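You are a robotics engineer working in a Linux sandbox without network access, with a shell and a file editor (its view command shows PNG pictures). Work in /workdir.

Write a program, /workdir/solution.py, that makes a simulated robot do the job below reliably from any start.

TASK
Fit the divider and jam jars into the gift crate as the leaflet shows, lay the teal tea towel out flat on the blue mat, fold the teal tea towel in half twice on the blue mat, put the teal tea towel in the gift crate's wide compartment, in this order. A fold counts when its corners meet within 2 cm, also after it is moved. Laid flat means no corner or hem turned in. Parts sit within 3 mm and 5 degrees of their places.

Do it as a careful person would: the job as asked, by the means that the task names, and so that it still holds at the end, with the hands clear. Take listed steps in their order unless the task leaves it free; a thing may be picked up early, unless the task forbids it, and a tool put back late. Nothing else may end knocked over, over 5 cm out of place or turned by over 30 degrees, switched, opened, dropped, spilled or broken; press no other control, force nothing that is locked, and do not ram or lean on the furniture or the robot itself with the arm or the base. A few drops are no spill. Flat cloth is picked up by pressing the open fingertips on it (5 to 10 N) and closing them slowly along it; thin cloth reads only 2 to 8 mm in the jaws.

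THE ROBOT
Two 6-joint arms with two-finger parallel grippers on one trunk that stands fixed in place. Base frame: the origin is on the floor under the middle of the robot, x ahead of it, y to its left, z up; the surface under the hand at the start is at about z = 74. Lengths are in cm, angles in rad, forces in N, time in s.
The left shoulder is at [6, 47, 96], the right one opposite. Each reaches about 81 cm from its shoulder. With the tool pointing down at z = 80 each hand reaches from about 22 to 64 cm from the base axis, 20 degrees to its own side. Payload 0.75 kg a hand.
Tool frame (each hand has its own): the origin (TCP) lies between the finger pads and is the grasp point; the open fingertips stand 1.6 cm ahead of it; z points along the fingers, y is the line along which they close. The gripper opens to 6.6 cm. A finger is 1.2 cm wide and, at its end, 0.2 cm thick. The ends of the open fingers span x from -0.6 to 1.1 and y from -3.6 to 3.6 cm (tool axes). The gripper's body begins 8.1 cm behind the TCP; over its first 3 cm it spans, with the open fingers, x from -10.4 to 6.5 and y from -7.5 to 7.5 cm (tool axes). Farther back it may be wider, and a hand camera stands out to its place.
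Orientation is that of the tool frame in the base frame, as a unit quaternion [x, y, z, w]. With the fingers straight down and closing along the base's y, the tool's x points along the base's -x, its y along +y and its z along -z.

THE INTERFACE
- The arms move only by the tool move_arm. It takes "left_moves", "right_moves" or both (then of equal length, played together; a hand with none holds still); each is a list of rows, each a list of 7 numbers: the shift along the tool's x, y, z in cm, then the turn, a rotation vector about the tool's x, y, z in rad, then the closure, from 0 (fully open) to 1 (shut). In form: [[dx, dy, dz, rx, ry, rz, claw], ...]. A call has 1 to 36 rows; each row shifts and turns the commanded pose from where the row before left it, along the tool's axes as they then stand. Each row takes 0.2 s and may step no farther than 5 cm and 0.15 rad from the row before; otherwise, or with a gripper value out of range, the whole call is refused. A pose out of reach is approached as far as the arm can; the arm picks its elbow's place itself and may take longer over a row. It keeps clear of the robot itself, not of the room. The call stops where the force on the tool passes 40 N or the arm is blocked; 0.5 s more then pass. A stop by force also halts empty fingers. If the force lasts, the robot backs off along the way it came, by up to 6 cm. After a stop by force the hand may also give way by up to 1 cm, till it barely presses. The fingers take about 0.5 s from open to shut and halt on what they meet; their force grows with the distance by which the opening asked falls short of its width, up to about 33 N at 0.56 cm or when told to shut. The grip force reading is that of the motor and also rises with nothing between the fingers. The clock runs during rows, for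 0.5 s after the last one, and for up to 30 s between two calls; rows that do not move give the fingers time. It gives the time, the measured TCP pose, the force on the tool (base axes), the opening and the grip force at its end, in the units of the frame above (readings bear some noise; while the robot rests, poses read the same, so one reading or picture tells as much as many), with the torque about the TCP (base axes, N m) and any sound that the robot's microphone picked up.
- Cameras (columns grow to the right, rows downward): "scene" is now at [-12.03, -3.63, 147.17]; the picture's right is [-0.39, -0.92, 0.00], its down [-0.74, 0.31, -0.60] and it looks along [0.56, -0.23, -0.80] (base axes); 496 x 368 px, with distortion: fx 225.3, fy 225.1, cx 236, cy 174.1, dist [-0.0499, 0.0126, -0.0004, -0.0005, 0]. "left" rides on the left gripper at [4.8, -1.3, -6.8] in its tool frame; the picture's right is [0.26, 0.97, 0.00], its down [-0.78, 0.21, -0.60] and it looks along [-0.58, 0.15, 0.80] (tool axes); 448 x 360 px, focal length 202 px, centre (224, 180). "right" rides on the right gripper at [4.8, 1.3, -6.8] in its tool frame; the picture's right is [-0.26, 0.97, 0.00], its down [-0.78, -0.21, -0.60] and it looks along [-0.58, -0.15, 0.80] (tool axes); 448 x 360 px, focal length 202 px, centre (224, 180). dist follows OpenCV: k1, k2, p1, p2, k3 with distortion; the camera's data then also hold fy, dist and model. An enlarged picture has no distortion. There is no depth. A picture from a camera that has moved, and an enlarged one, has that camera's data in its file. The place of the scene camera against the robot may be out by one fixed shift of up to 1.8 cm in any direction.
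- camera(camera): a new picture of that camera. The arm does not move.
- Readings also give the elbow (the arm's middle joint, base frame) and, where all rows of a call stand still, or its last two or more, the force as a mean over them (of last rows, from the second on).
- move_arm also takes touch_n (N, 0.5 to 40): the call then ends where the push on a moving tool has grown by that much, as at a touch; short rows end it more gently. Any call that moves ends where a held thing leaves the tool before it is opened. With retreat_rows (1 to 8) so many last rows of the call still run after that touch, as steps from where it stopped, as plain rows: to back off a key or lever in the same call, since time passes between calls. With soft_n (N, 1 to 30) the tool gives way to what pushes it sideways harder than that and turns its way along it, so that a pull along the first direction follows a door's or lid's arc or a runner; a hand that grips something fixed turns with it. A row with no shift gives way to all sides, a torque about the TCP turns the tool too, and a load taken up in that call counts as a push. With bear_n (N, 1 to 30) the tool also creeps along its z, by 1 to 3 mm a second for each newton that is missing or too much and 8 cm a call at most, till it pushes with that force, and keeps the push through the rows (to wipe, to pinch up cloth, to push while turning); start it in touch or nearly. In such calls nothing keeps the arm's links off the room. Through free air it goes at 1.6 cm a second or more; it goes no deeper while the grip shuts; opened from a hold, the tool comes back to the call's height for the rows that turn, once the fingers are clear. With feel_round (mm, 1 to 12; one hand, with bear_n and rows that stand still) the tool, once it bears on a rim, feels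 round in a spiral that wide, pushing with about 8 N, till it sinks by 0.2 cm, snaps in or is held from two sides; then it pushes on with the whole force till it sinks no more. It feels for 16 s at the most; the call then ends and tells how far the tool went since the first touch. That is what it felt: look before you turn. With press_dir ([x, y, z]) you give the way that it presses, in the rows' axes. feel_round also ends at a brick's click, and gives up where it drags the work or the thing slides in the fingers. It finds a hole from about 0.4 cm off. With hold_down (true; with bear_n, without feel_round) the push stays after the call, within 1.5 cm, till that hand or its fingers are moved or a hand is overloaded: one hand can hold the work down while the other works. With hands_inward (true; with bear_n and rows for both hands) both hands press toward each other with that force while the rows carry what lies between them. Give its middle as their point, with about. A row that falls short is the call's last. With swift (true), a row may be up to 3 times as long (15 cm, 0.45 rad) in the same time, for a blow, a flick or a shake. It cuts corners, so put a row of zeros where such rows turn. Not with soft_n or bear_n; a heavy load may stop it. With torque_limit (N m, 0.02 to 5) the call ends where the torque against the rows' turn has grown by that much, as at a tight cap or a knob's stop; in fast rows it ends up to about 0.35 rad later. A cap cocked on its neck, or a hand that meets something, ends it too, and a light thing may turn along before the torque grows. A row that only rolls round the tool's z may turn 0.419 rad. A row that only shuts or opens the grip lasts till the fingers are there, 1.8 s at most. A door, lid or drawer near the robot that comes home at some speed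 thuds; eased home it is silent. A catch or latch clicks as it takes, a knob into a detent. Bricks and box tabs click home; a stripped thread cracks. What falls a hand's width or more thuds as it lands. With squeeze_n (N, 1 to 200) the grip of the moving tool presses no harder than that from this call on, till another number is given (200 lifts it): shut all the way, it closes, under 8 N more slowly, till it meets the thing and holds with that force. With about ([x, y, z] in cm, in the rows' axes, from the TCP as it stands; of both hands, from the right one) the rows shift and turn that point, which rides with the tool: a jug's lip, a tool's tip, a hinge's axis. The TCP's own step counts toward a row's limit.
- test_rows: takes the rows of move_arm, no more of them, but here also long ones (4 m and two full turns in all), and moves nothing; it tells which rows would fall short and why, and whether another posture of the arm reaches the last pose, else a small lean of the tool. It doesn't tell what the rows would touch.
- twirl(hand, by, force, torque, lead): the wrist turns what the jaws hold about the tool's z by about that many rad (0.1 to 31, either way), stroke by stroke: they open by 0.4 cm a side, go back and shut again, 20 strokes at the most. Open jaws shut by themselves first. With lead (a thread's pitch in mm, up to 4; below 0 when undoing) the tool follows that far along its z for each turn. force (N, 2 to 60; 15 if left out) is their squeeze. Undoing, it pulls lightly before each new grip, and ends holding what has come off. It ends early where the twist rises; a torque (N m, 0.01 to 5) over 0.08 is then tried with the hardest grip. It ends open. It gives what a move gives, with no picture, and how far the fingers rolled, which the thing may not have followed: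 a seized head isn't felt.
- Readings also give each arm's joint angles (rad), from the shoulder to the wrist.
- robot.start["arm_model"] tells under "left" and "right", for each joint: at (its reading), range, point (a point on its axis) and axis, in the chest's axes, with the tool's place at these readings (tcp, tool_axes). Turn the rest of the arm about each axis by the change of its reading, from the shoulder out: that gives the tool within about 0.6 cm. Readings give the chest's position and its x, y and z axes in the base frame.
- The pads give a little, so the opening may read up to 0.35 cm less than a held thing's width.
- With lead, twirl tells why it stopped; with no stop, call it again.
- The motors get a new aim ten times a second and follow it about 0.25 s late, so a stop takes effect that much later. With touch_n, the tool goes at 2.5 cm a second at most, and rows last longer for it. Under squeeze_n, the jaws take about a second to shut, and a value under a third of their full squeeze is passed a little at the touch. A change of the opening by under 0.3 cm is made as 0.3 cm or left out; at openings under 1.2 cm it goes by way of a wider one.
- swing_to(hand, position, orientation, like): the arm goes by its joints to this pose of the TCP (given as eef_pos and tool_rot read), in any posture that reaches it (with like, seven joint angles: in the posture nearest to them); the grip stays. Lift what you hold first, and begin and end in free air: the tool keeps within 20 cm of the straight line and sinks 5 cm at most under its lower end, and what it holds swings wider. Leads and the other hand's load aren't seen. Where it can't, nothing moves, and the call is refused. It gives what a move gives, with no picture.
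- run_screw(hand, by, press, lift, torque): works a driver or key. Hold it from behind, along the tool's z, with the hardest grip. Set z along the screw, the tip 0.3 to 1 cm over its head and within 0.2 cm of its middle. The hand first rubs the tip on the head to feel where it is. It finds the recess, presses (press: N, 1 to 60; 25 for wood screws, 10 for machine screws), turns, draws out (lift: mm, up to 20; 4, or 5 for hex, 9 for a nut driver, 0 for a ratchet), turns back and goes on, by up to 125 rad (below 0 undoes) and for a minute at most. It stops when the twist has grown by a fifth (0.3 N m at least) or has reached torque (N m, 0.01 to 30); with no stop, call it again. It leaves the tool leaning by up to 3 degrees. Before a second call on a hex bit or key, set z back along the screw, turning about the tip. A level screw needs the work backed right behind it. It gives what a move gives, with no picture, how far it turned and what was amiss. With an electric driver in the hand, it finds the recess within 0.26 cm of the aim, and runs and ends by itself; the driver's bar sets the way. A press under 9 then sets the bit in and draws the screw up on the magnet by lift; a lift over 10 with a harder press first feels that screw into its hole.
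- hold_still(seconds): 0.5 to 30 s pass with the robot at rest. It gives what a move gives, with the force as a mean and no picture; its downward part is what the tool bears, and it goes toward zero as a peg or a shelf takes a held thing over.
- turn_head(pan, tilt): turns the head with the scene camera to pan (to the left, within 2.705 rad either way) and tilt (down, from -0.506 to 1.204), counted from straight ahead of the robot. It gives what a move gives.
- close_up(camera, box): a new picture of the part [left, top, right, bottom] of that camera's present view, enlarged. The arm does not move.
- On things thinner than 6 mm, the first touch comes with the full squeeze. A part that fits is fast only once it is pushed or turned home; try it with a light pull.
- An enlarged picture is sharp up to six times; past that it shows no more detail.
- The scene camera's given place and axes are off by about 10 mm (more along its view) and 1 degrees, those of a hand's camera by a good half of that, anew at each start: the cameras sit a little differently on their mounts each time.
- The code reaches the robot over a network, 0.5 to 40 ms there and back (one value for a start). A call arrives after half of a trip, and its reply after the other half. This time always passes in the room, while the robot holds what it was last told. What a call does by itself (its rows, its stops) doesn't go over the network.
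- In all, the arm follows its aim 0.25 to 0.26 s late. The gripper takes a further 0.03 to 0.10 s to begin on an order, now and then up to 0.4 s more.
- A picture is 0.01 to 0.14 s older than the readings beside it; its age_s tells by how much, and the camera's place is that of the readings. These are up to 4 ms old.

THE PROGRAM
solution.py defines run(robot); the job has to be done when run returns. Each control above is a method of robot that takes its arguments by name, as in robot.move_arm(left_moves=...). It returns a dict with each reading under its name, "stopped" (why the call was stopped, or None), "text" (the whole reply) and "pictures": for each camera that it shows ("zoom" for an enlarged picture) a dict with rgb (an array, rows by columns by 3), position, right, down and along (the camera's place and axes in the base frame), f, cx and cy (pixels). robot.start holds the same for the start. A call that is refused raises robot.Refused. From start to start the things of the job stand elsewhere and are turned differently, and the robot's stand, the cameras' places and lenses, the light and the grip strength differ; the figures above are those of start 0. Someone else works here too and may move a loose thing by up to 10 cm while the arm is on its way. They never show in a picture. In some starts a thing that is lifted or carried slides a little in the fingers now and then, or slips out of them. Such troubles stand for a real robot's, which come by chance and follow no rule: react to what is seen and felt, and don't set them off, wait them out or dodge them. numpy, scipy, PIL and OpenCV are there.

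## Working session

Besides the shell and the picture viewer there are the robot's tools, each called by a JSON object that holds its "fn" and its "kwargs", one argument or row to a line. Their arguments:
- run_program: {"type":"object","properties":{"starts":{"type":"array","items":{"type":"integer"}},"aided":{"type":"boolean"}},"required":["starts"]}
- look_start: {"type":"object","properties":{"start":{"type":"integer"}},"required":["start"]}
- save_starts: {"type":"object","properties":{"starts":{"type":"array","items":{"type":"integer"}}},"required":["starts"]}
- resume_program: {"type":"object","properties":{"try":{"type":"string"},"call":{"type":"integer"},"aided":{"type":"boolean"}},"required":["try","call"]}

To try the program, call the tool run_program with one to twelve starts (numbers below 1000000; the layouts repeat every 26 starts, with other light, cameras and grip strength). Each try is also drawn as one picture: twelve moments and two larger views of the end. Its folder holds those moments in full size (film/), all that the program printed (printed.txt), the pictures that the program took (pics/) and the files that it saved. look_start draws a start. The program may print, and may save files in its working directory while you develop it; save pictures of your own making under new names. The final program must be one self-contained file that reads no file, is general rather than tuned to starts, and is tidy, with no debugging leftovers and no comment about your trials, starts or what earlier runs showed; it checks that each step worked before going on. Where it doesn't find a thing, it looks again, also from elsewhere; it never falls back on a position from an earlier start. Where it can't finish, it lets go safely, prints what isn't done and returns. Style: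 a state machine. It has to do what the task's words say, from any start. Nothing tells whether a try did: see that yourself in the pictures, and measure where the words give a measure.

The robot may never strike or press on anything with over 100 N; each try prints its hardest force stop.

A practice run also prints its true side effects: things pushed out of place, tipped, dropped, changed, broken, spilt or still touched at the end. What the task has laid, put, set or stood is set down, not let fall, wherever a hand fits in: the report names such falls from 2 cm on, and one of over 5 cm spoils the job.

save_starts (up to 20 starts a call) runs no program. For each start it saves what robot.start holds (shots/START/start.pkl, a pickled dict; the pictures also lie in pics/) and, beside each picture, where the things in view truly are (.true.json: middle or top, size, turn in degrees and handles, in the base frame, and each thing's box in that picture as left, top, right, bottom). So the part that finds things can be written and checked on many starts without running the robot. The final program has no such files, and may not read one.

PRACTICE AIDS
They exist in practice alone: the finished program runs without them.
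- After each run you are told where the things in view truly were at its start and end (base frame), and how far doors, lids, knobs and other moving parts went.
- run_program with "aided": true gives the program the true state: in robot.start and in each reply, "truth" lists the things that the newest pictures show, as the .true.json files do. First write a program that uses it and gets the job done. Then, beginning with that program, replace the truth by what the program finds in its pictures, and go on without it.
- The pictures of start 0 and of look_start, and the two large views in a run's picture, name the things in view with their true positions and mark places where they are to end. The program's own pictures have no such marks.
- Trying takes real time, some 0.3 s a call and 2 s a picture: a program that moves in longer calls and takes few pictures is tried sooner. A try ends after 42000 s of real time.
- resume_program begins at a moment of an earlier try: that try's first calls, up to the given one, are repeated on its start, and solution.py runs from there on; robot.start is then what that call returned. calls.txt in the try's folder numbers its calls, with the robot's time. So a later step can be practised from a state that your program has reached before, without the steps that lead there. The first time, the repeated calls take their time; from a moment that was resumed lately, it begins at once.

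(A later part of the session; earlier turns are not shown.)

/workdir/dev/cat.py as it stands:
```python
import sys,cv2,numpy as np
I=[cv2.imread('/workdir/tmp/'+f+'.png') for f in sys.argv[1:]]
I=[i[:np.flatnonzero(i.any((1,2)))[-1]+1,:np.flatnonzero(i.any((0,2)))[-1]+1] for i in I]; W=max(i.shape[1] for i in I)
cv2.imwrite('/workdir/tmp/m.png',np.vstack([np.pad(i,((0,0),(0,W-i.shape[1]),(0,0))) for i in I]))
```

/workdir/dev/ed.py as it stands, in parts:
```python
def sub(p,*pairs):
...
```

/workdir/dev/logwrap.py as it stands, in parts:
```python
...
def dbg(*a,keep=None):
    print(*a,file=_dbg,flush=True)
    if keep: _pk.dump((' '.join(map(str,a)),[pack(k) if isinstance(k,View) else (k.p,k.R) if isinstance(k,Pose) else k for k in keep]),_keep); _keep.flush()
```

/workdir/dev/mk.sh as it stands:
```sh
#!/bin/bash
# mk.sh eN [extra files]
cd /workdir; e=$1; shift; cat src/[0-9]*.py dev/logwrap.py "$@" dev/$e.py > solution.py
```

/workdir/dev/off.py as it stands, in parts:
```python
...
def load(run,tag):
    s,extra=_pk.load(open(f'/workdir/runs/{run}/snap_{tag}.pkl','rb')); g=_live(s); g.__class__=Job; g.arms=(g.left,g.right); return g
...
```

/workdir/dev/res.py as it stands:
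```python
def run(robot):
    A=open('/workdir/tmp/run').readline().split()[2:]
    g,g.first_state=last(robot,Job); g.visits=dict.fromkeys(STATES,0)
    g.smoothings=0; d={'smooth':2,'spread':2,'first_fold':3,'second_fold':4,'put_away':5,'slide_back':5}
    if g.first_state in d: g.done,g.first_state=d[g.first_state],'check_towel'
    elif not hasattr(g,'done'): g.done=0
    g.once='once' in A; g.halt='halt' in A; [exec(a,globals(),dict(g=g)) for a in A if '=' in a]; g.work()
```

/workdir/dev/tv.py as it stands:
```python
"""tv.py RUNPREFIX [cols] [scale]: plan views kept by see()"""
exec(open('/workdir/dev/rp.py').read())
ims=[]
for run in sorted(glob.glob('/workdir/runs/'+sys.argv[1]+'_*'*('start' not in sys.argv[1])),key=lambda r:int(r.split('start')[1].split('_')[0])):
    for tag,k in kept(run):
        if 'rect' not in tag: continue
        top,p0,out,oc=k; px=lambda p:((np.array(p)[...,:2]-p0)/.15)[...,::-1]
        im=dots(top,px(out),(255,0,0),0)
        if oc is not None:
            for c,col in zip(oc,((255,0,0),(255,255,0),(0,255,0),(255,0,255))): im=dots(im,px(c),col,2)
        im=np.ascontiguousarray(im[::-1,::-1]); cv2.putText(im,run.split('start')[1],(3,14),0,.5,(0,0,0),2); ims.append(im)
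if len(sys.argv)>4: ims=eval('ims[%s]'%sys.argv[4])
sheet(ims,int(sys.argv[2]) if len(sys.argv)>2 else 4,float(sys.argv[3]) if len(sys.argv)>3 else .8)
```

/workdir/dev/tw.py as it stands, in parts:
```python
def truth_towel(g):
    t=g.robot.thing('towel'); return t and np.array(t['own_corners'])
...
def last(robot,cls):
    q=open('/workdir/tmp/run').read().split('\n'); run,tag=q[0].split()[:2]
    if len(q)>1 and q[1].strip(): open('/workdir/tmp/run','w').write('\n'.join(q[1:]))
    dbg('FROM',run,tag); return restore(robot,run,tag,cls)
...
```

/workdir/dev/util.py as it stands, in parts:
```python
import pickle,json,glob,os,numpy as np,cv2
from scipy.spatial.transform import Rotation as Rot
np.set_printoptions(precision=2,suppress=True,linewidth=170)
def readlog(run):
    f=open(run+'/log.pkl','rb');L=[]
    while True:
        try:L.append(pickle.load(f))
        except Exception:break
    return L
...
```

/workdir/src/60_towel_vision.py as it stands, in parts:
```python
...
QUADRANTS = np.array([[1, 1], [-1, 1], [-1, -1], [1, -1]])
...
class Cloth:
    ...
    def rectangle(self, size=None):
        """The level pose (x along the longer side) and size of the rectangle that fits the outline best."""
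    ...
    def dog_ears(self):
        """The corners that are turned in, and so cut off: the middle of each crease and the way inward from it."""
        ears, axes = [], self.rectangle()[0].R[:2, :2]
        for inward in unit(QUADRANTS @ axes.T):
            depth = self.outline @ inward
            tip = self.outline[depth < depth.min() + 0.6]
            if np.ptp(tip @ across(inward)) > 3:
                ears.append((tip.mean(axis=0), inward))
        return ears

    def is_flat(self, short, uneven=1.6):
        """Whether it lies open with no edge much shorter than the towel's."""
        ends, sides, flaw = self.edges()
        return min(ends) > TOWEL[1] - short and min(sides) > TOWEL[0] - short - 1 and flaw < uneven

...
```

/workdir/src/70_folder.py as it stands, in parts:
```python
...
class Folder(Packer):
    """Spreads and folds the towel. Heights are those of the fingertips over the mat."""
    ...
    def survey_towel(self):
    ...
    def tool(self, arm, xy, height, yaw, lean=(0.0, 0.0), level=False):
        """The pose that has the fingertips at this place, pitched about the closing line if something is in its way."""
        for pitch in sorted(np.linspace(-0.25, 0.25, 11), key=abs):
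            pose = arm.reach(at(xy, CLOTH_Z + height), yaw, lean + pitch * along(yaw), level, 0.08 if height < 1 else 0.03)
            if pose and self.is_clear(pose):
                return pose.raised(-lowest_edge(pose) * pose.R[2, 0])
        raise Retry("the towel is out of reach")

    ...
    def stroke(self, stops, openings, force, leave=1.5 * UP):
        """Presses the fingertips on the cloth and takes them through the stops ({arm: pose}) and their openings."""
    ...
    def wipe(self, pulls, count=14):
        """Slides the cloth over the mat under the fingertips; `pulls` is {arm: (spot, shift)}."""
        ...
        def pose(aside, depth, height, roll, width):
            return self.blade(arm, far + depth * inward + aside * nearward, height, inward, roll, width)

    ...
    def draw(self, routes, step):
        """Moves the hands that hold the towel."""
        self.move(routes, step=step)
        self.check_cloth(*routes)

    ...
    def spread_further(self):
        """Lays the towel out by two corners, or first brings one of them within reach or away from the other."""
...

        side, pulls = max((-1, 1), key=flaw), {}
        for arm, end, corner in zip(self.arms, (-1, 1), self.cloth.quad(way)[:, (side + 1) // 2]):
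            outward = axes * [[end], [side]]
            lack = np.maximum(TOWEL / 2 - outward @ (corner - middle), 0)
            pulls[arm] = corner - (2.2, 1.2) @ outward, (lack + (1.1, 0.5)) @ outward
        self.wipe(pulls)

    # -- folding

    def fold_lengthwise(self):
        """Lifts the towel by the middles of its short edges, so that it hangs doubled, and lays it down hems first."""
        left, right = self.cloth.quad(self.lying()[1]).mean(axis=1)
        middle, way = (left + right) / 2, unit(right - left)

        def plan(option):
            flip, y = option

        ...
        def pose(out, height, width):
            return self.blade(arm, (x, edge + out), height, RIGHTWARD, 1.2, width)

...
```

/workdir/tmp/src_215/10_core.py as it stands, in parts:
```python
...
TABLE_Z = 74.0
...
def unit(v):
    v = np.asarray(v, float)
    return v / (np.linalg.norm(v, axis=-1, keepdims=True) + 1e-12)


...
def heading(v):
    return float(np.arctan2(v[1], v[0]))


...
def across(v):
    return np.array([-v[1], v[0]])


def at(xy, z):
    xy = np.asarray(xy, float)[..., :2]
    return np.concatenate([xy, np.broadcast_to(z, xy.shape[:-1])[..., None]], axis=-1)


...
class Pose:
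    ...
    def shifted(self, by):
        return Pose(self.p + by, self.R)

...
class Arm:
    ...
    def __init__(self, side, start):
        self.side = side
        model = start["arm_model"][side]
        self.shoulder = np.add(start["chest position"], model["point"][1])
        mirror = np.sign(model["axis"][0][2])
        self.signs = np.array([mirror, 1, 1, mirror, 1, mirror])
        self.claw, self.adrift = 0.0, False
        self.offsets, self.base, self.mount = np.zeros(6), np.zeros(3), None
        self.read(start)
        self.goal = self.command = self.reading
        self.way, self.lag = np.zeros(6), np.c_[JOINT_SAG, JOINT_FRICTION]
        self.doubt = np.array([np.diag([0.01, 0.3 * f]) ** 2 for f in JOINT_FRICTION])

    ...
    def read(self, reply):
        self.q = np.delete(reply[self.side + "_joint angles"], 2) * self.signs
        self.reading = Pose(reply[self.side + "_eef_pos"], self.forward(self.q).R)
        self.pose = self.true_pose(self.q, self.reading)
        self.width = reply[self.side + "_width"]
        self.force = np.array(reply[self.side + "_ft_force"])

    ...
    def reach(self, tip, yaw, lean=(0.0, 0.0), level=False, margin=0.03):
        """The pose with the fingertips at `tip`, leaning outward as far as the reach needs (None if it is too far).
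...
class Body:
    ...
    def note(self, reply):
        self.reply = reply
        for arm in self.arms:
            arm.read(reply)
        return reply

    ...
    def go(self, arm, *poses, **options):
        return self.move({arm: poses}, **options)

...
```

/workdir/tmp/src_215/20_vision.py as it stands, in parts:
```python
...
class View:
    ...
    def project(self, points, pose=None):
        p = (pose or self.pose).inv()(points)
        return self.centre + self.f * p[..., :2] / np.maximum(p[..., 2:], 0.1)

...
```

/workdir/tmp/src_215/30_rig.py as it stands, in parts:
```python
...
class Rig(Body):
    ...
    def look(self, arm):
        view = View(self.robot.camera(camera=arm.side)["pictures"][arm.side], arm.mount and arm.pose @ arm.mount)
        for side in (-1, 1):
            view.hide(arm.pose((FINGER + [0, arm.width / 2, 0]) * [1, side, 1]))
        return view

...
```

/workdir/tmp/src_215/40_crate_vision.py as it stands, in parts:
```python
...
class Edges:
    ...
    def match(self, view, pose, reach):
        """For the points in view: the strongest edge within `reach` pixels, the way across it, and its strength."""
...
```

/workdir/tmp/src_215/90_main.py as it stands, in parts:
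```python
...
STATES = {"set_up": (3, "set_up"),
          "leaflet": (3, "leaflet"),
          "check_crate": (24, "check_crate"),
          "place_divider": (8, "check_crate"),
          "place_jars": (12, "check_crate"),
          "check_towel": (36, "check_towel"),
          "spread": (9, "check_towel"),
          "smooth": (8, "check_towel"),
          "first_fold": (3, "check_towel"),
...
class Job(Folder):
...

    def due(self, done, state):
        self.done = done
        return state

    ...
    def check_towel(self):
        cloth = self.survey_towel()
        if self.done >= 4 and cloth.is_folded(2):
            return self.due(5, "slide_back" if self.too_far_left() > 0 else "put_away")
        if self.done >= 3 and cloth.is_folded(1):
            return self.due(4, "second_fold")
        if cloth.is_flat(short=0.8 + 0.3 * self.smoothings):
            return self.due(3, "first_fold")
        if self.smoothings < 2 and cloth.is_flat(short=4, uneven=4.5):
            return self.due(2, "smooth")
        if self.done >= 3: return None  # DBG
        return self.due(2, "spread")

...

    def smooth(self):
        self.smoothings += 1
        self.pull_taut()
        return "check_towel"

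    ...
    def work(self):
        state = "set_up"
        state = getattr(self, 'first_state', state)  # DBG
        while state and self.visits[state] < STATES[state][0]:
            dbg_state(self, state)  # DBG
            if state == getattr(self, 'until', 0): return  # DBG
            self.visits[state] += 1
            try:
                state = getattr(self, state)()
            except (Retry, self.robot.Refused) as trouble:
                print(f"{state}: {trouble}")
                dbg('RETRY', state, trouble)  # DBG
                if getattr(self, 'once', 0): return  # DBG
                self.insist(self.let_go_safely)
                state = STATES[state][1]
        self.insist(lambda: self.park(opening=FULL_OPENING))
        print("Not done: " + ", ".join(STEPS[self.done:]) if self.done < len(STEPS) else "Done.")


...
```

View /workdir/tmp/m.png

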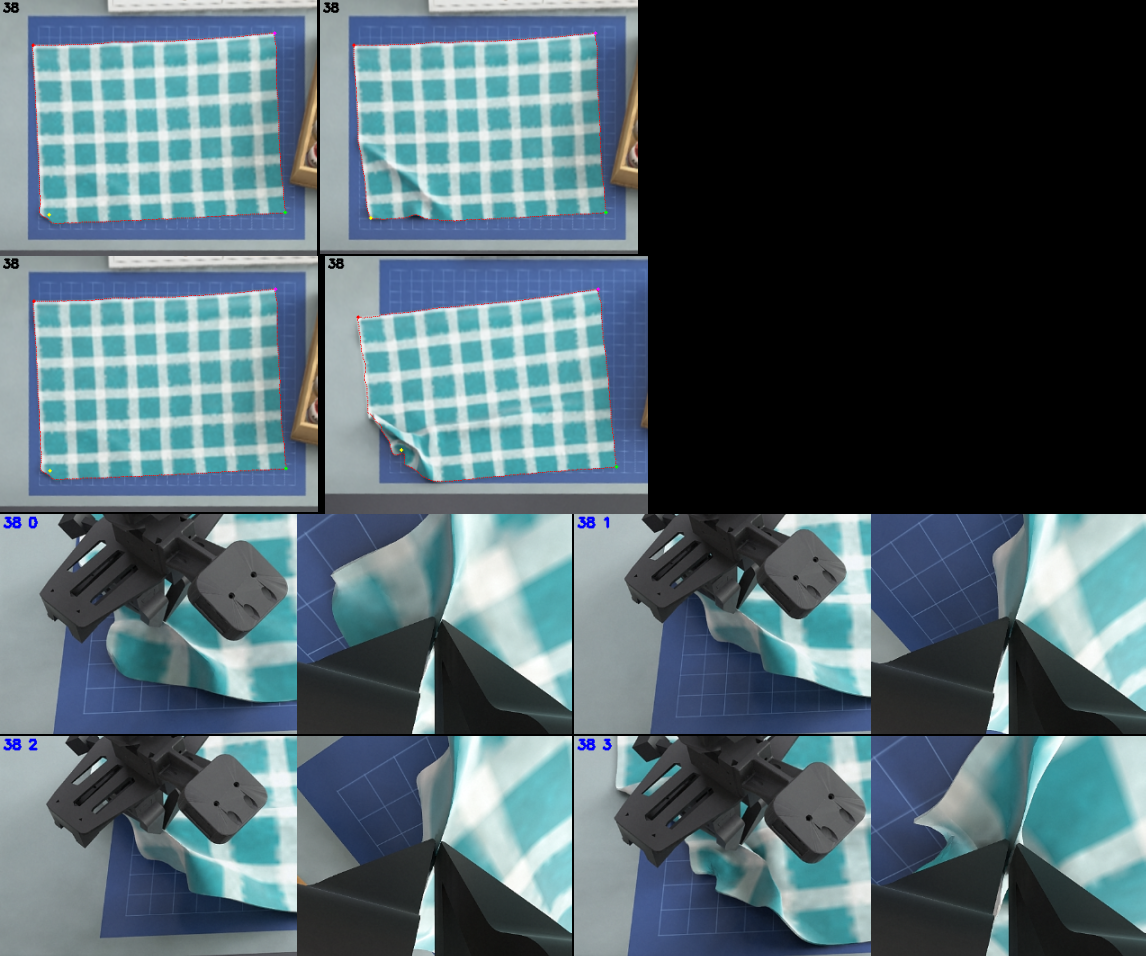

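```bash
cd /workdir && python3 - <<'E'
import glob,re
rows=[]
for d in sorted(glob.glob('/workdir/runs/*')):
    if int(d[14:].split('_')[0])<185: continue
    try: L=open(d+'/dbg.txt').read().split('\n')
    except: continue
    for i,l in enumerate(L):
        m=re.match(r'T \d+ see .* top ([\d.]+) open ([\d.]+)',l)
        if m and float(m[2])>.93:
            e=next(x for x in L[i:] if 'edges' in x); s=next((x for x in L[i:] if 'STATE' in x),'- -').split()[1]
            v=list(map(float,re.findall(r'[\d.]+',e))); rows.append((v[4],min(v[:2]),min(v[2:4]),float(m[1])-74,float(m[2]),s[:2],d[14:].replace('_start','/')))
print(' | '.join('%.1f %.1f %.1f t%.1f o%.2f %s %s'%r for r in sorted(rows) if r[0]<2))
E
```

```text
0.2 32.9 45.1 t0.7 o1.00 fi 185/15 | 0.4 33.2 44.8 t0.9 o1.00 fi 201/15 | 0.4 33.4 45.2 t0.7 o1.00 fi 200/15 | 0.5 32.7 44.6 t0.7 o0.99 fi 185/17 | 0.5 32.9 44.6 t0.7 o1.00 fi 185/21 | 0.5 33.0 44.5 t0.6 o0.99 - 185/14 | 0.5 33.0 44.5 t0.6 o0.99 fi 185/14 | 0.5 33.0 44.6 t0.6 o0.99 fi 185/14 | 0.5 33.0 44.6 t0.6 o0.99 fi 210/16 | 0.6 32.6 44.7 t0.7 o0.99 fi 210/17 | 0.6 32.7 44.8 t0.6 o1.00 fi 185/20 | 0.6 32.7 44.8 t0.6 o1.00 fi 185/20 | 0.6 32.8 44.6 t0.9 o1.00 - 195/15 | 0.6 32.8 44.9 t0.9 o0.99 fi 215/27 | 0.6 32.9 44.5 t0.6 o0.99 fi 185/14 | 0.6 32.9 44.6 t0.6 o1.00 fi 189/17 | 0.6 32.9 44.8 t0.6 o1.00 fi 185/20 | 0.6 32.9 45.0 t0.6 o1.00 fi 189/14 | 0.6 33.0 44.5 t0.8 o1.00 fi 185/22 | 0.6 33.0 44.6 t0.6 o0.99 fi 210/21 | 0.6 33.0 44.8 t0.8 o0.99 fi 189/1 | 0.6 33.0 44.9 t0.6 o0.99 fi 210/14 | 0.6 33.0 44.9 t0.6 o0.99 fi 215/34 | 0.6 33.0 45.1 t0.6 o1.00 fi 215/38 | 0.6 33.1 44.8 t0.5 o0.99 - 185/18 | 0.6 33.1 44.8 t0.5 o0.99 fi 185/18 | 0.6 33.1 44.8 t0.5 o0.99 fi 185/18 | 0.6 33.1 44.8 t0.6 o1.00 fi 210/18 | 0.6 33.1 44.9 t0.5 o0.99 fi 185/18 |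 0.7 32.5 44.6 t0.7 o1.00 fi 198/15 | 0.7 32.8 44.6 t0.6 o1.00 - 185/20 | 0.7 32.9 44.4 t0.9 o1.00 fi 199/15 | 0.7 32.9 44.9 t0.8 o1.00 fi 210/22 | 0.7 33.0 44.6 t0.7 o0.98 fi 210/15 | 0.7 33.0 44.8 t0.7 o1.00 fi 210/10 | 0.7 33.0 45.0 t1.0 o1.00 fi 185/16 | 0.7 33.1 44.5 t0.7 o0.98 fi 205/15 | 0.7 33.1 44.8 t0.6 o0.99 fi 185/13 | 0.7 33.1 44.9 t0.9 o1.00 fi 189/16 | 0.7 33.2 44.6 t0.8 o0.99 fi 215/31 | 0.7 33.2 44.8 t0.8 o0.98 fi 215/26 | 0.8 32.0 44.4 t1.1 o0.98 - 197/15 | 0.8 32.9 44.7 t1.0 o0.98 fi 189/20 | 0.8 32.9 44.8 t1.0 o1.00 fi 210/20 | 0.8 32.9 44.9 t0.7 o0.98 fi 215/29 | 0.8 32.9 45.0 t0.6 o0.98 fi 215/37 | 0.8 33.0 44.6 t0.6 o0.99 fi 189/24 | 0.8 33.0 44.8 t0.8 o0.99 fi 215/35 | 0.8 33.0 45.0 t1.0 o0.99 fi 189/18 | 0.8 33.1 44.6 t0.8 o0.99 fi 215/48 | 0.9 32.8 44.7 t0.6 o1.00 fi 215/36 | 0.9 33.0 45.0 t0.9 o0.98 fi 189/25 | 0.9 33.1 44.6 t0.6 o0.98 fi 189/10 | 0.9 33.1 44.8 t0.6 o1.00 fi 189/23 | 1.0 31.5 44.0 t1.6 o0.97 sp 185/15 | 1.0 31.9 44.9 t0.6 o0.99 fi 210/1 | 1.0 33.0 45.0 t0.6 o1.00 fi 185/23 | 1.0 33.0 45.1 t0.7 o0.99 fi 185/9 | 1.1 31.8 45.1 t0.6 o1.00 sm 210/1 | 1.1 32.7 45.0 t0.7 o0.98 fi 185/19 | 1.1 33.1 44.9 t0.6 o1.00 - 185/23 | 1.1 33.1 44.9 t0.6 o1.00 fi 185/23 | 1.1 33.1 45.0 t0.6 o1.00 fi 185/23 | 1.2 31.5 45.3 t0.6 o1.00 - 218/38 | 1.2 31.7 45.1 t0.6 o1.00 - 217/38 | 1.2 31.7 45.1 t0.6 o1.00 fi 216/38 | 1.3 31.6 44.7 t0.6 o0.99 sm 216/38 | 1.3 31.8 44.8 t0.7 o0.99 sm 210/1 | 1.3 33.0 44.6 t0.6 o1.00 fi 210/7 | 1.4 30.9 44.2 t1.5 o0.98 sp 199/15 | 1.4 30.9 44.4 t1.5 o0.98 sm 199/15 | 1.4 30.9 44.4 t1.5 o0.98 sm 199/15 | 1.4 31.0 44.2 t1.5 o0.98 sp 193/15 | 1.4 31.0 44.4 t1.5 o0.98 - 197/15 | 1.4 31.6 45.0 t0.6 o0.99 sm 215/38 | 1.5 31.3 44.2 t2.2 o0.97 sp 215/38 | 1.5 31.4 44.2 t2.2 o0.97 sm 216/38 | 1.5 31.5 44.0 t2.2 o0.97 sm 215/38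 | 1.5 31.5 44.1 t2.2 o0.97 sm 215/38 | 1.6 32.4 43.9 t1.3 o0.98 - 217/38 | 1.8 32.7 42.6 t1.3 o0.95 sp 189/23 | 1.8 33.2 45.0 t0.6 o1.00 sm 210/7
```

```bash
cd /workdir && python3 - <<'E'
exec(open('/workdir/dev/ed.py').read())
sub('src/70_folder.py',('''    # -- folding
''','''    def unroll_corner(self):
        """Wipes the cloth inward from a corner that is tucked under, so that it rolls out."""
        crease, inward, width = self.cloth.dog_ears()[0]
        self.wipe({self.left if inward[1] < 0 else self.right: (crease + (3 + width / 2) * inward, 0.85 * width * inward)}, 20)

    # -- folding
'''))
sub('src/60_towel_vision.py',(('''        """The corners that are turned in''','    def is_flat'),'''        """The corners that are turned in, and so cut off: each crease's middle, the way inward from it and its length."""
        ears = []
        for inward in unit(QUADRANTS @ self.rectangle()[0].R[:2, :2].T):
            depth = self.outline @ inward
            tip, crease = (self.outline[depth < depth.min() + d] for d in (0.6, 1.0))
            if np.ptp(tip @ across(inward)) > 3:
                ears.append((crease.mean(axis=0), inward, np.ptp(crease @ across(inward)) - 0.8))
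        return ears

'''),('def is_flat(self, short, uneven=1.6)','def is_flat(self, short, uneven)'))
sub('src/90_main.py',(('        if cloth.is_flat(short=0.8','        if self.done >= 3: return None'),'''        nearly_flat = cloth.is_flat(short=4.5, uneven=4.5)
        if nearly_flat and cloth.dog_ears():
            return self.due(2, "untuck" if self.may_enter("untuck") else "spread")
        if cloth.is_flat(short=0.8 + 0.25 * self.smoothings, uneven=1.2 + 0.15 * self.smoothings):
            return self.due(3, "first_fold")
        if nearly_flat and self.smoothings < 3:
            return self.due(2, "smooth")
'''),('''    def smooth(self):''','''    def untuck(self):
        self.unroll_corner()
        return "check_towel"

    def smooth(self):'''),('''          "smooth": (8,''','''          "untuck": (5, "check_towel"),
          "smooth": (12,'''),('''    def due(self''','''    def may_enter(self, state):
        return self.visits[state] < STATES[state][0]

    def due(self'''),('while state and self.visits[state] < STATES[state][0]:','while state and self.may_enter(state):'),('"check_towel": (36,','"check_towel": (45,'))
E
sed -i "s/d={'smooth':2,/d={'untuck':2,'smooth':2,/" dev/res.py; bash dev/mk.sh res dev/tw.py; head -1 runs/204_start15/dbg.txt runs/184_start10/dbg.txt; head -3 runs/204_start15/calls.txt | cut -c1-100; wc -l runs/204_start15/calls.txt; ls runs/168_start10 | grep snap | tr '\n' ' '; tail -1 runs/204_start15/calls.txt | cut -c1-80; tail -3 runs/204_start15/dbg.txt
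```

```text
==> runs/204_start15/dbg.txt <==
FROM 189_start15 211

==> runs/184_start10/dbg.txt <==
FROM 168_start10 265
1 4.4 s move_arm
2 5.6 s turn_head
3 5.7 s camera
378 runs/204_start15/calls.txt
snap_0.pkl snap_176.pkl snap_179.pkl snap_182.pkl snap_190.pkl snap_193.pkl snap_230.pkl snap_233.pkl snap_262.pkl snap_265.pkl snap_294.pkl snap_297.pkl snap_326.pkl snap_329.pkl snap_358.pkl snap_42.pkl snap_44.pkl snap_47.pkl snap_72.pkl snap_75.pkl 378 576.8 s move_arm
  rect [43.12 -2.04] 1.48 [45.21 33.2 ] flaw 3.08
  edges [33.6 29.7] [44.8 44.4] 3.1
  view
```

```bash
cd /workdir && printf "216_start38 29\n204_start15 160\n168_start10 265 g.until='first_fold'\n" > tmp/run; cat dev/sum.sh
```

```text
#!/bin/bash
for d in /workdir/runs/$1*; do echo -n "${d##*/}: "; grep -E "^STATE (spread|smooth|first|second|slide|put)|RETRY|SLIDE|STOP.*(force|block)|seated False|second look|^T [0-9]+ (see|stowed).*gaps \[[0-9]\.|stowed\?|^pinch 0" $d/dbg.txt | sed -E 's/^T [0-9]+ see.*gaps //; s/^T [0-9]+ stowed.*gaps/END/; s/STATE //; s/, /,/g; s/^pinch ([0-9.]+).*/w\1/' | cut -c1-70 | tr '\n' ';'; echo " jarF=$(grep -c 'jar False' $d/dbg.txt)"; done
```

{"fn": "resume_program", "kwargs": {
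  "try": "216_start38",
  "call": 284,
  "aided": true
}}

```text
start 38: the program ran to its end; ended at 599 s after 133 calls; force stops 0; side effects: none; picture: runs/219_start38/film.png
truly, at the start (base frame, cm): crate divider middle [45.8, -45.3, 77.0], turned -103.0 degrees; strawberry jam jar middle [47.7, -57.8, 78.0], turned -103.0 degrees; quince jam jar middle [53.3, -52.4, 78.0], turned -103.0 degrees; gooseberry jam jar middle [38.9, -55.8, 78.0], turned -103.0 degrees; rhubarb jam jar middle [36.1, -48.5, 78.0], turned -103.0 degrees; blackberry jam jar middle [44.7, -50.4, 78.0], turned -103.0 degrees; teal tea towel middle [48.3, 22.9, 75.5], its own corners [[52.8, 5.2, 74.1], [67.4, 14.2, 74.1], [29.7, 28.8, 74.1], [34.4, 16.7, 74.1]], 37% lying open; blue mat top [45.0, -7.0, 74.0], turned -90.0 degrees; gift crate's wide compartment top [44.5, -51.2, 74.6], turned -103.0 degrees; gift crate middle [45.3, -47.7, 76.1], turned -103.0 degrees
truly, at the end (base frame, cm): crate divider middle [46.8, -40.0, 77.0], turned -102.0 degrees; strawberry jam jar middle [37.3, -34.4, 78.0], turned -102.0 degrees; quince jam jar middle [42.4, -35.3, 78.0], turned -102.0 degrees; gooseberry jam jar middle [47.8, -36.5, 78.0], turned -102.0 degrees; rhubarb jam jar middle [52.9, -37.6, 78.0], turned -102.0 degrees; blackberry jam jar middle [57.9, -38.9, 78.0], turned -103.0 degrees; teal tea towel middle [44.8, -51.3, 75.2], its own corners [[53.6, -61.0, 75.7], [53.9, -60.9, 75.7], [54.1, -60.9, 74.9], [53.9, -60.4, 74.7]], 24% lying open; blue mat top [45.0, -7.0, 74.0], turned -90.0 degrees; gift crate's wide compartment top [44.5, -50.9, 74.6], turned -102.0 degrees; gift crate middle [45.3, -47.4, 76.1], turned -102.0 degrees
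Done.
```

{"fn": "resume_program", "kwargs": {
  "try": "204_start15",
  "call": 371,
  "aided": true
}}

```text
start 15: the program ran to its end; ended at 950 s after 245 calls; force stops 1, the hardest at 40 N; side effects: none; picture: runs/220_start15/film.png
truly, at the start (base frame, cm): crate divider middle [51.0, -53.6, 77.0], turned 111.0 degrees; strawberry jam jar middle [42.5, -44.3, 78.0], turned 111.0 degrees; quince jam jar middle [40.9, -51.9, 78.0], turned 111.0 degrees; gooseberry jam jar middle [50.9, -41.0, 78.0], turned 111.0 degrees; rhubarb jam jar middle [57.3, -45.5, 78.0], turned 111.0 degrees; blackberry jam jar middle [49.1, -48.7, 78.0], turned 111.0 degrees; teal tea towel middle [47.2, 18.5, 75.5], its own corners [[54.6, 1.9, 74.1], [67.5, 13.2, 74.1], [27.9, 21.2, 74.1], [34.3, 10.1, 74.1]], 37% lying open; blue mat top [45.0, -7.0, 74.0], turned -90.0 degrees; gift crate's wide compartment top [48.8, -48.0, 74.6], turned 111.0 degrees; gift crate middle [50.1, -51.3, 76.1], turned 111.0 degrees
truly, at the end (base frame, cm): crate divider middle [53.3, -58.6, 77.0], turned 112.0 degrees; strawberry jam jar middle [64.4, -58.0, 78.0], turned 112.0 degrees; quince jam jar middle [59.4, -59.9, 78.0], turned 112.0 degrees; gooseberry jam jar middle [54.5, -61.8, 78.0], turned 112.0 degrees; rhubarb jam jar middle [49.5, -63.9, 78.0], turned 112.0 degrees; blackberry jam jar middle [44.5, -65.7, 78.0], turned 118.0 degrees; teal tea towel middle [44.7, -4.7, 74.1], its own corners [[61.6, 18.0, 74.2], [28.3, 17.6, 74.1], [28.4, -27.7, 74.1], [62.1, -27.1, 74.2]], 99% lying open; blue mat top [45.0, -7.0, 74.0], turned -90.0 degrees; gift crate's wide compartment top [49.0, -48.2, 74.6], turned 112.0 degrees; gift crate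 middle [50.4, -51.5, 76.1], turned 112.0 degrees
```

{"fn": "resume_program", "kwargs": {
  "try": "168_start10",
  "call": 265,
  "aided": true
}}

```text
refused: try: one of 215_start34, 215_start48, 215_start29, 215_start27, 215_start26, 215_start38, 215_start35, 216_start38, 217_start38, 218_start38, 219_start38, 220_start15
```

```bash
cd /workdir && for r in 219_start38 220_start15 221_start10; do echo $r; grep "STATE [^c]\|edges\|RETRY" runs/$r/dbg.txt | tr '\n' ' '; echo; python3 dev/tv.py $r 7 0.6 :7; cp tmp/m.png tmp/m_$r.png; done; python3 dev/cat.py m_219_start38 m_220_start15 m_221_start10
```

```text
219_start38
  edges [33.4 31.5] [45.3 45.7] 1.2 STATE untuck 3   edges [33.4 32.1] [45.1 44.2] 1.6 STATE smooth 13   edges [33.2 33.2] [45.  45.5] 0.4 STATE first_fold 26   edges [17.3 16.9] [45.7 45.4] 0.3 STATE second_fold 47   edges [16.1 16.9] [22.7 22. ] 0.6 STATE slide_back 77   edges [16.1 17. ] [22.8 22.3] 0.7 STATE put_away 87 
220_start15
  edges [33.6 29.9] [44.8 44.3] 3.0 STATE untuck 3   edges [33.6 27.6] [44.8 41.9] 6.5 STATE spread 13   edges [33.2 29.8] [45.  45.2] 2.8 STATE untuck 45   edges [33.2 27.6] [45.  42.9] 6.3 STATE spread 55   edges [33.3 33.1] [45.1 43.3] 1.9 STATE untuck 87   edges [33.3 31.2] [45.1 40.6] 5.2 STATE spread 97   edges [33.4 33. ] [45.1 43.2] 1.9 STATE untuck 129   edges [33.3 31.1] [45.2 40.9] 5.0 STATE spread 139   edges [33.3 33.2] [44.7 43.3] 1.9 STATE untuck 171   edges [33.3 31.2] [44.6 40.3] 5.5 STATE spread 181   edges [33.3 33. ] [45.3 43.3] 1.9 STATE spread 213   edges [33.5 33.1] [45. 45.] 0.9 STATE first_fold 245 
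221_start10
grep: runs/221_start10/dbg.txt: No such file or directory
Traceback (most recent call last):
  File "/workdir/dev/tv.py", line 13, in <module>
    sheet(ims,int(sys.argv[2]) if len(sys.argv)>2 else 4,float(sys.argv[3]) if len(sys.argv)>3 else .8)
    ~~~~~^^^^^^^^^^^^^^^^^^^^^^^^^^^^^^^^^^^^^^^^^^^^^^^^^^^^^^^^^^^^^^^^^^^^^^^^^^^^^^^^^^^^^^^^^^^^^^
  File "<string>", line 31, in sheet
ValueError: max() iterable argument is empty
```

View /workdir/tmp/m.png

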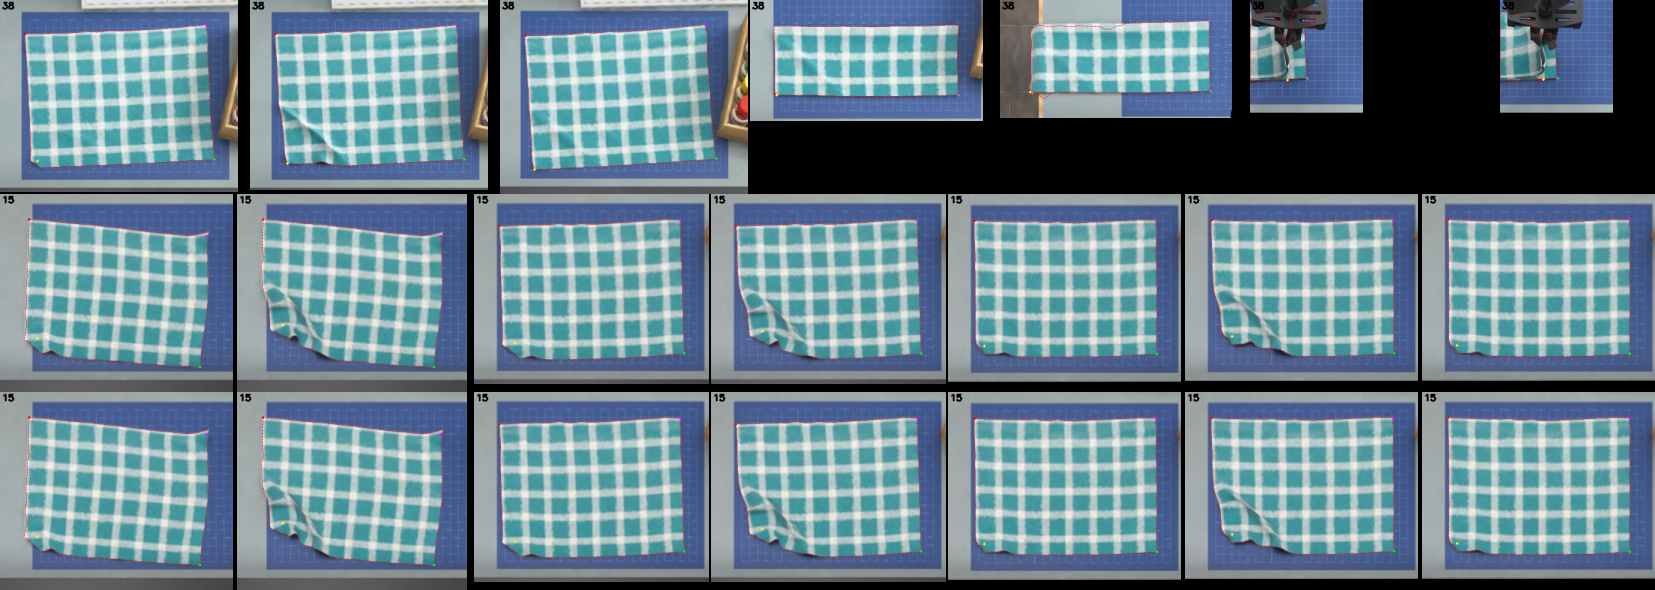

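```bash
cd /workdir; grep "T .* hang\|T .* laid\|STOP" runs/220_start15/dbg.txt | sed 's/box \[\[[^a-z]*\]\] \[\[/[[/; s/ w .*open//' | cut -c1-170; ls runs/220_start15/pics | head -30 | tr '\n' ' '
```

```text
T 29 hang 0.12 [[24.7, 18.7, 104.4], [24.1, 17.1, 78.1], [20.7, -26.9, 76.5], [23.6, -26.3, 103.6]] gaps []
T 31 laid 0.93 [[56.3, 18.2, 74.1], [30.3, 15.2, 74.1], [26.4, -26.9, 74.1], [55.7, -26.1, 74.1]] gaps []
T 71 hang 0.1 [[24.5, 18.4, 104.3], [24.8, 16.6, 78.4], [22.4, -27.3, 76.2], [24.2, -27.5, 103.6]] gaps []
T 73 laid 0.91 [[55.8, 18.1, 74.1], [29.2, 15.3, 74.1], [26.3, -27.4, 74.1], [56.3, -27.5, 74.1]] gaps []
T 113 hang 0.1 [[24.7, 18.1, 104.6], [25.0, 15.7, 79.1], [23.5, -27.6, 76.4], [24.1, -27.6, 103.7]] gaps []
T 115 laid 0.91 [[56.2, 18.0, 74.1], [28.6, 15.7, 74.1], [26.0, -27.4, 74.1], [56.0, -27.4, 74.1]] gaps []
T 155 hang 0.11 [[24.6, 18.1, 104.6], [24.4, 16.0, 79.0], [23.8, -27.3, 76.2], [24.2, -27.6, 103.6]] gaps []
T 157 laid 0.91 [[55.8, 17.9, 74.1], [28.2, 15.5, 74.1], [26.2, -27.7, 74.1], [56.2, -27.2, 74.1]] gaps []
T 197 hang 0.11 [[24.4, 18.1, 104.8], [24.6, 15.9, 78.8], [22.8, -27.6, 76.4], [24.5, -27.6, 103.8]] gaps []
T 199 laid 0.91 [[55.8, 18.1, 74.1], [28.6, 15.6, 74.1], [26.2, -27.5, 74.1], [56.1, -27.4, 74.1]] gaps []
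T 229 hang 0.11 [[24.7, 18.2, 104.7], [24.3, 16.3, 78.8], [23.2, -27.1, 76.1], [24.0, -27.4, 103.5]] gaps []
T 231 laid 0.91 [[55.9, 17.8, 74.1], [26.4, 17.7, 74.1], [26.1, -27.7, 74.1], [56.2, -27.2, 74.1]] gaps []
418_zoom.json 418_zoom.png 420_zoom.json 420_zoom.png 421_zoom.json 421_zoom.png 423_zoom.json 423_zoom.png 427_zoom.json 427_zoom.png 428_zoom.json 428_zoom.png 430_zoom.json 430_zoom.png 431_zoom.json 431_zoom.png 433_zoom.json 433_zoom.png 437_zoom.json 437_zoom.png 438_zoom.json 438_zoom.png 444_zoom.json 444_zoom.png 445_zoom.json 445_zoom.png 448_zoom.json 448_zoom.png 450_zoom.json 450_zoom.png 
```

```bash
cd /workdir && cat > dev/crop.py <<'E'
# crop.py RUN x,y,z half call... : crops of the run's pictures round a point
import sys,json,glob,cv2,numpy as np
run,p,h=sys.argv[1],np.array(eval(sys.argv[2]),float),float(sys.argv[3]); ims=[]
for c in sys.argv[4:]:
    for f in glob.glob(f'/workdir/runs/{run}/pics/{int(c):03d}_*.png'):
        j=json.load(open(f[:-3]+'json')); im=cv2.imread(f); d=p-j['position']; z=d@j['along']
        u,v,r=j['cx']+j['f']*(d@j['right'])/z,j['cy']+j['f']*(d@j['down'])/z,j['f']*h/z
        o=cv2.warpAffine(im,np.array([[130/r,0,130-u*130/r],[0,130/r,130-v*130/r]]),(260,260),flags=cv2.INTER_CUBIC); cv2.putText(o,c,(3,14),0,.5,(0,0,255),1); ims.append(o)
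cv2.imwrite('/workdir/tmp/m.png',np.hstack(ims))
E
python3 dev/crop.py 220_start15 26,15,77 8 442 484 526 568 600 458
```

```text
(no output)
```

View /workdir/tmp/m.png

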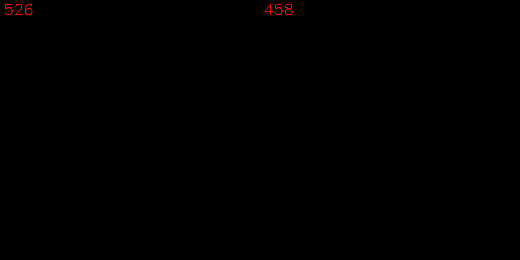

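```bash
cd /workdir && python3 - <<'E'
s=open('dev/crop.py').read()
s=s.replace("for c in sys.argv[4:]:\n    for f in glob.glob(f'/workdir/runs/{run}/pics/{int(c):03d}_*.png'):",
"""import pickle
L=[]; h_=open(f'/workdir/runs/{run}/log.pkl','rb')
try:
    while 1: L.append(pickle.load(h_))
except EOFError: pass
P=sorted(glob.glob(f'/workdir/runs/{run}/pics/*.png'),key=lambda f:int(f.split('/')[-1].split('_')[0])); I=[i for i,l in enumerate(L) if l[0] in('camera','close_up')]; P=dict(zip(I[::-1],P[::-1]))
for c in sys.argv[4:]:
    for f in [P[int(c)]]:""")
open('dev/crop.py','w').write(s)
E
python3 dev/crop.py 220_start15 26,15,77 8 71 113 155 197 229 87
```

```text
(no output)
```

View /workdir/tmp/m.png

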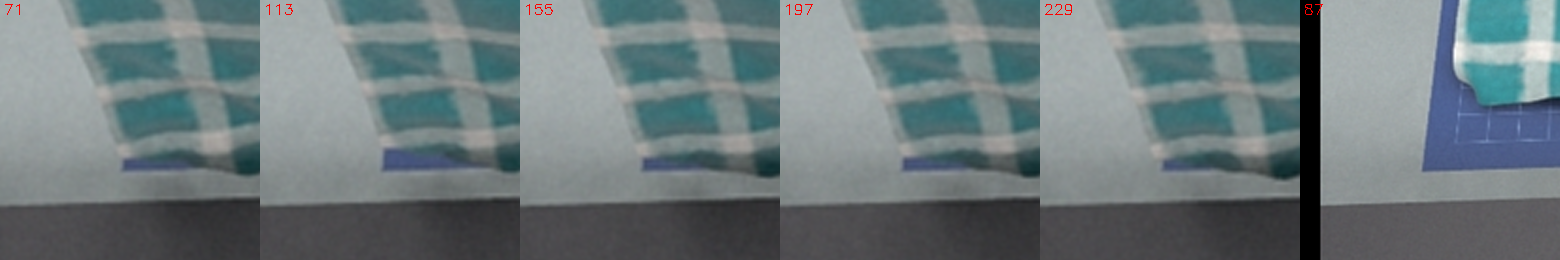

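```bash
cd /workdir && cat > dev/u6.py <<'E'
def run(robot):
    A=open('/workdir/tmp/run').readline().split()[2:]
    g,_=last(robot,Job); g.note(robot.start); g.survey_towel()
    def settle():
        home={a:a.pose for a in g.arms}
        g.draw({a:[a.pose.shifted([8,0,1])] for a in g.arms},2.5); Folder.settle(g)
        for v in A:
            sh=np.array(eval(v),float); shifts=[sh,-sh]*2
            g.note(g.robot.move_arm(swift=True,**{a.side+'_moves':[[*map(float,a.command.R.T@s),0,0,0,a.claw] for s in shifts] for a in g.arms}))
            dbg('REL',v,g.reply['stopped']); Folder.settle(g)
        g.draw({a:[home[a]] for a in g.arms},2.5); Folder.settle(g)
    g.settle=settle; g.spread_further(); dbg('REL end',len(g.survey_towel().dog_ears()))
E
cat > dev/ts.sh <<'E'
for d in /workdir/runs/$1*; do grep "REL\|^T \|STOP" $d/dbg.txt | sed 's/box \[\[[^a-z]*\]\] \[\[/[[/; s/ top.*open//; s/gaps \[\]//; s/, /,/g' | cut -c1-170; done
E
bash dev/mk.sh u6 dev/tw.py; printf "220_start15 45 4,0,0 8,0,0 0,0,8\n220_start15 87 4,0,0 8,0,0 0,0,8\n" > tmp/run
```

```text
(no output)
```

{"fn": "resume_program", "kwargs": {
  "try": "220_start15",
  "call": 416,
  "aided": true
}}

```text
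start 15: the program ran to its end; ended at 706 s after 48 calls; force stops 0; side effects: none; picture: runs/221_start15/film.png
truly, at the start (base frame, cm): crate divider middle [51.0, -53.6, 77.0], turned 111.0 degrees; strawberry jam jar middle [42.5, -44.3, 78.0], turned 111.0 degrees; quince jam jar middle [40.9, -51.9, 78.0], turned 111.0 degrees; gooseberry jam jar middle [50.9, -41.0, 78.0], turned 111.0 degrees; rhubarb jam jar middle [57.3, -45.5, 78.0], turned 111.0 degrees; blackberry jam jar middle [49.1, -48.7, 78.0], turned 111.0 degrees; teal tea towel middle [47.2, 18.5, 75.5], its own corners [[54.6, 1.9, 74.1], [67.5, 13.2, 74.1], [27.9, 21.2, 74.1], [34.3, 10.1, 74.1]], 37% lying open; blue mat top [45.0, -7.0, 74.0], turned -90.0 degrees; gift crate's wide compartment top [48.8, -48.0, 74.6], turned 111.0 degrees; gift crate middle [50.1, -51.3, 76.1], turned 111.0 degrees
truly, at the end (base frame, cm): crate divider middle [53.3, -58.6, 77.0], turned 112.0 degrees; strawberry jam jar middle [64.4, -58.0, 78.0], turned 112.0 degrees; quince jam jar middle [59.4, -59.9, 78.0], turned 112.0 degrees; gooseberry jam jar middle [54.5, -61.8, 78.0], turned 112.0 degrees; rhubarb jam jar middle [49.5, -63.9, 78.0], turned 112.0 degrees; blackberry jam jar middle [44.5, -65.7, 78.0], turned 118.0 degrees; teal tea towel middle [44.9, -4.6, 74.1], its own corners [[61.6, 18.3, 74.2], [30.3, 15.6, 74.1], [28.5, -27.6, 74.1], [62.0, -27.2, 74.1]], 99% lying open; blue mat top [45.0, -7.0, 74.0], turned -90.0 degrees; gift crate's wide compartment top [49.0, -48.2, 74.6], turned 112.0 degrees; gift crate middle [50.4, -51.5, 76.1], turned 112.0 degrees
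```

```bash
cd /workdir && bash dev/ts.sh 221_
```

```text
T 3 see w 6.01 5.94 0.99 [[60.0,18.3,74.2],[30.8,14.3,74.1],[28.2,-28.0,74.1],[61.6,-26.9,74.1]] 
T 20 hang w 0.29 0.25 0.08 [[32.8,18.2,105.1],[33.6,16.4,79.0],[31.4,-27.4,77.1],[32.0,-27.5,104.3]] 
REL 4,0,0 None
T 23 hang w 0.29 0.25 0.1 [[33.3,17.8,104.1],[33.7,16.2,78.0],[32.7,-27.6,76.7],[32.5,-27.3,103.9]] 
REL 8,0,0 None
T 26 hang w 0.29 0.25 0.1 [[33.2,18.0,104.2],[34.0,16.3,77.9],[33.6,-27.7,76.7],[32.6,-27.4,103.8]] 
REL 0,0,8 None
T 29 hang w 0.29 0.25 0.1 [[33.2,17.8,104.1],[33.6,16.1,77.9],[33.0,-27.7,76.7],[32.5,-27.5,103.9]] 
T 32 hang w 0.29 0.25 0.08 [[25.0,18.3,104.5],[25.1,16.4,78.1],[24.2,-27.2,76.4],[24.3,-27.6,103.6]] 
T 34 laid w 0.29 0.25 0.91 [[56.3,18.2,74.1],[28.7,15.4,74.1],[26.5,-27.4,74.1],[56.3,-27.4,74.1]] 
T 48 see w 5.96 6.01 0.99 [[61.6,18.3,74.2],[30.3,15.6,74.1],[28.5,-27.6,74.1],[62.0,-27.2,74.1]] 
REL end 1
```

```bash
cd /workdir && cat > dev/u5.py <<'E'
def rel(g,tag):
    C=g.survey_towel(); dbg('REL',tag,truth_towel(g)[1],[(e[0],round(e[2],1)) for e in C.dog_ears()])
def peek(g,arm,p,inw):
    ims=[]
    for xy,z,yaw,lean in ((p+[0,0],3,0,(0,0)),(p+[1,4],1.5,-np.pi/2,(0,-.9))):
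        g.go(arm,arm.reach(at(xy,TABLE_Z+z+4*abs(lean[1])),yaw,np.array(lean)),opening=6.6); v=g.look(arm); u=v.project(at(p,TABLE_Z))
        ims.append(g.robot.close_up(camera=arm.side,box=[int(a) for a in (*np.maximum(u-(75,60),0),*np.minimum(u+(75,60),(447,359)))])['pictures']['zoom']['rgb'])
    dbg('  hand','peek',keep=(cv2.resize(ims[0],(330,245)),cv2.resize(ims[1],(305,245))))
def run(robot):
    A=open('/workdir/tmp/run').readline().split()[2:]
    g,_=last(robot,Job); g.note(robot.start); rel(g,'before')
    for a in A:
        if not g.cloth.dog_ears(): break
        p,inw,_=g.cloth.dog_ears()[0]; arm=g.left if inw[1]<0 else g.right
        kind,*v=eval(a)
        if kind=='l': peek(g,arm,p,inw); continue
        if kind=='w':
            s,sh=p+v[0],np.array(v[1]); g.stroke([{arm:g.tool(arm,s+t*sh,0,heading(s-arm.shoulder[:2]),level=True)} for t in np.linspace(0,1,v[3])],[1.5]*v[3],v[2])
        rel(g,a)
E
bash dev/mk.sh u5 dev/tw.py; printf "220_start15 45 'l', 'w',(1,-1),(-2,2),6,14 'l', 'w',(4,-2),(3,0),3,4 'l', \n" > tmp/run
```

```text
(no output)
```

{"fn": "resume_program", "kwargs": {
  "try": "220_start15",
  "call": 416,
  "aided": true
}}

```text
start 15: the program ran to its end; ended at 702 s after 41 calls; force stops 0; side effects: none; picture: runs/222_start15/film.png
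truly, at the start (base frame, cm): crate divider middle [51.0, -53.6, 77.0], turned 111.0 degrees; strawberry jam jar middle [42.5, -44.3, 78.0], turned 111.0 degrees; quince jam jar middle [40.9, -51.9, 78.0], turned 111.0 degrees; gooseberry jam jar middle [50.9, -41.0, 78.0], turned 111.0 degrees; rhubarb jam jar middle [57.3, -45.5, 78.0], turned 111.0 degrees; blackberry jam jar middle [49.1, -48.7, 78.0], turned 111.0 degrees; teal tea towel middle [47.2, 18.5, 75.5], its own corners [[54.6, 1.9, 74.1], [67.5, 13.2, 74.1], [27.9, 21.2, 74.1], [34.3, 10.1, 74.1]], 37% lying open; blue mat top [45.0, -7.0, 74.0], turned -90.0 degrees; gift crate's wide compartment top [48.8, -48.0, 74.6], turned 111.0 degrees; gift crate middle [50.1, -51.3, 76.1], turned 111.0 degrees
truly, at the end (base frame, cm): crate divider middle [53.3, -58.6, 77.0], turned 112.0 degrees; strawberry jam jar middle [64.4, -58.0, 78.0], turned 112.0 degrees; quince jam jar middle [59.4, -59.9, 78.0], turned 112.0 degrees; gooseberry jam jar middle [54.5, -61.8, 78.0], turned 112.0 degrees; rhubarb jam jar middle [49.5, -63.9, 78.0], turned 112.0 degrees; blackberry jam jar middle [44.5, -65.7, 78.0], turned 118.0 degrees; teal tea towel middle [43.3, -3.4, 74.1], its own corners [[59.0, 19.9, 74.3], [31.3, 15.7, 74.1], [27.2, -26.5, 74.1], [60.6, -25.6, 74.1]], 98% lying open; blue mat top [45.0, -7.0, 74.0], turned -90.0 degrees; gift crate's wide compartment top [49.0, -48.2, 74.6], turned 112.0 degrees; gift crate middle [50.4, -51.5, 76.1], turned 112.0 degrees
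```

```bash
cd /workdir && grep REL runs/222_*/dbg.txt; python3 - <<'E'
import pickle,cv2,numpy as np
f=open('/workdir/runs/222_start15/keep.pkl','rb'); I=[]
try:
    while 1:
        t,k=pickle.load(f)
        if 'peek' in t: I.append(np.vstack([cv2.resize(i,(400,320)) for i in k]))
except EOFError: pass
cv2.imwrite('/workdir/tmp/m.png',np.hstack(I)[...,::-1])
E
```

```text
REL before [30.8 14.3 74.1] [(array([28.93, 15.46]), np.float64(5.8))]
REL 'w',(1,-1),(-2,2),6,14 [29.5 15.7 74.1] [(array([27.58, 16.88]), np.float64(6.1))]
REL 'w',(4,-2),(3,0),3,4 [31.3 15.7 74.1] [(array([29.36, 16.73]), np.float64(6.2))]
```

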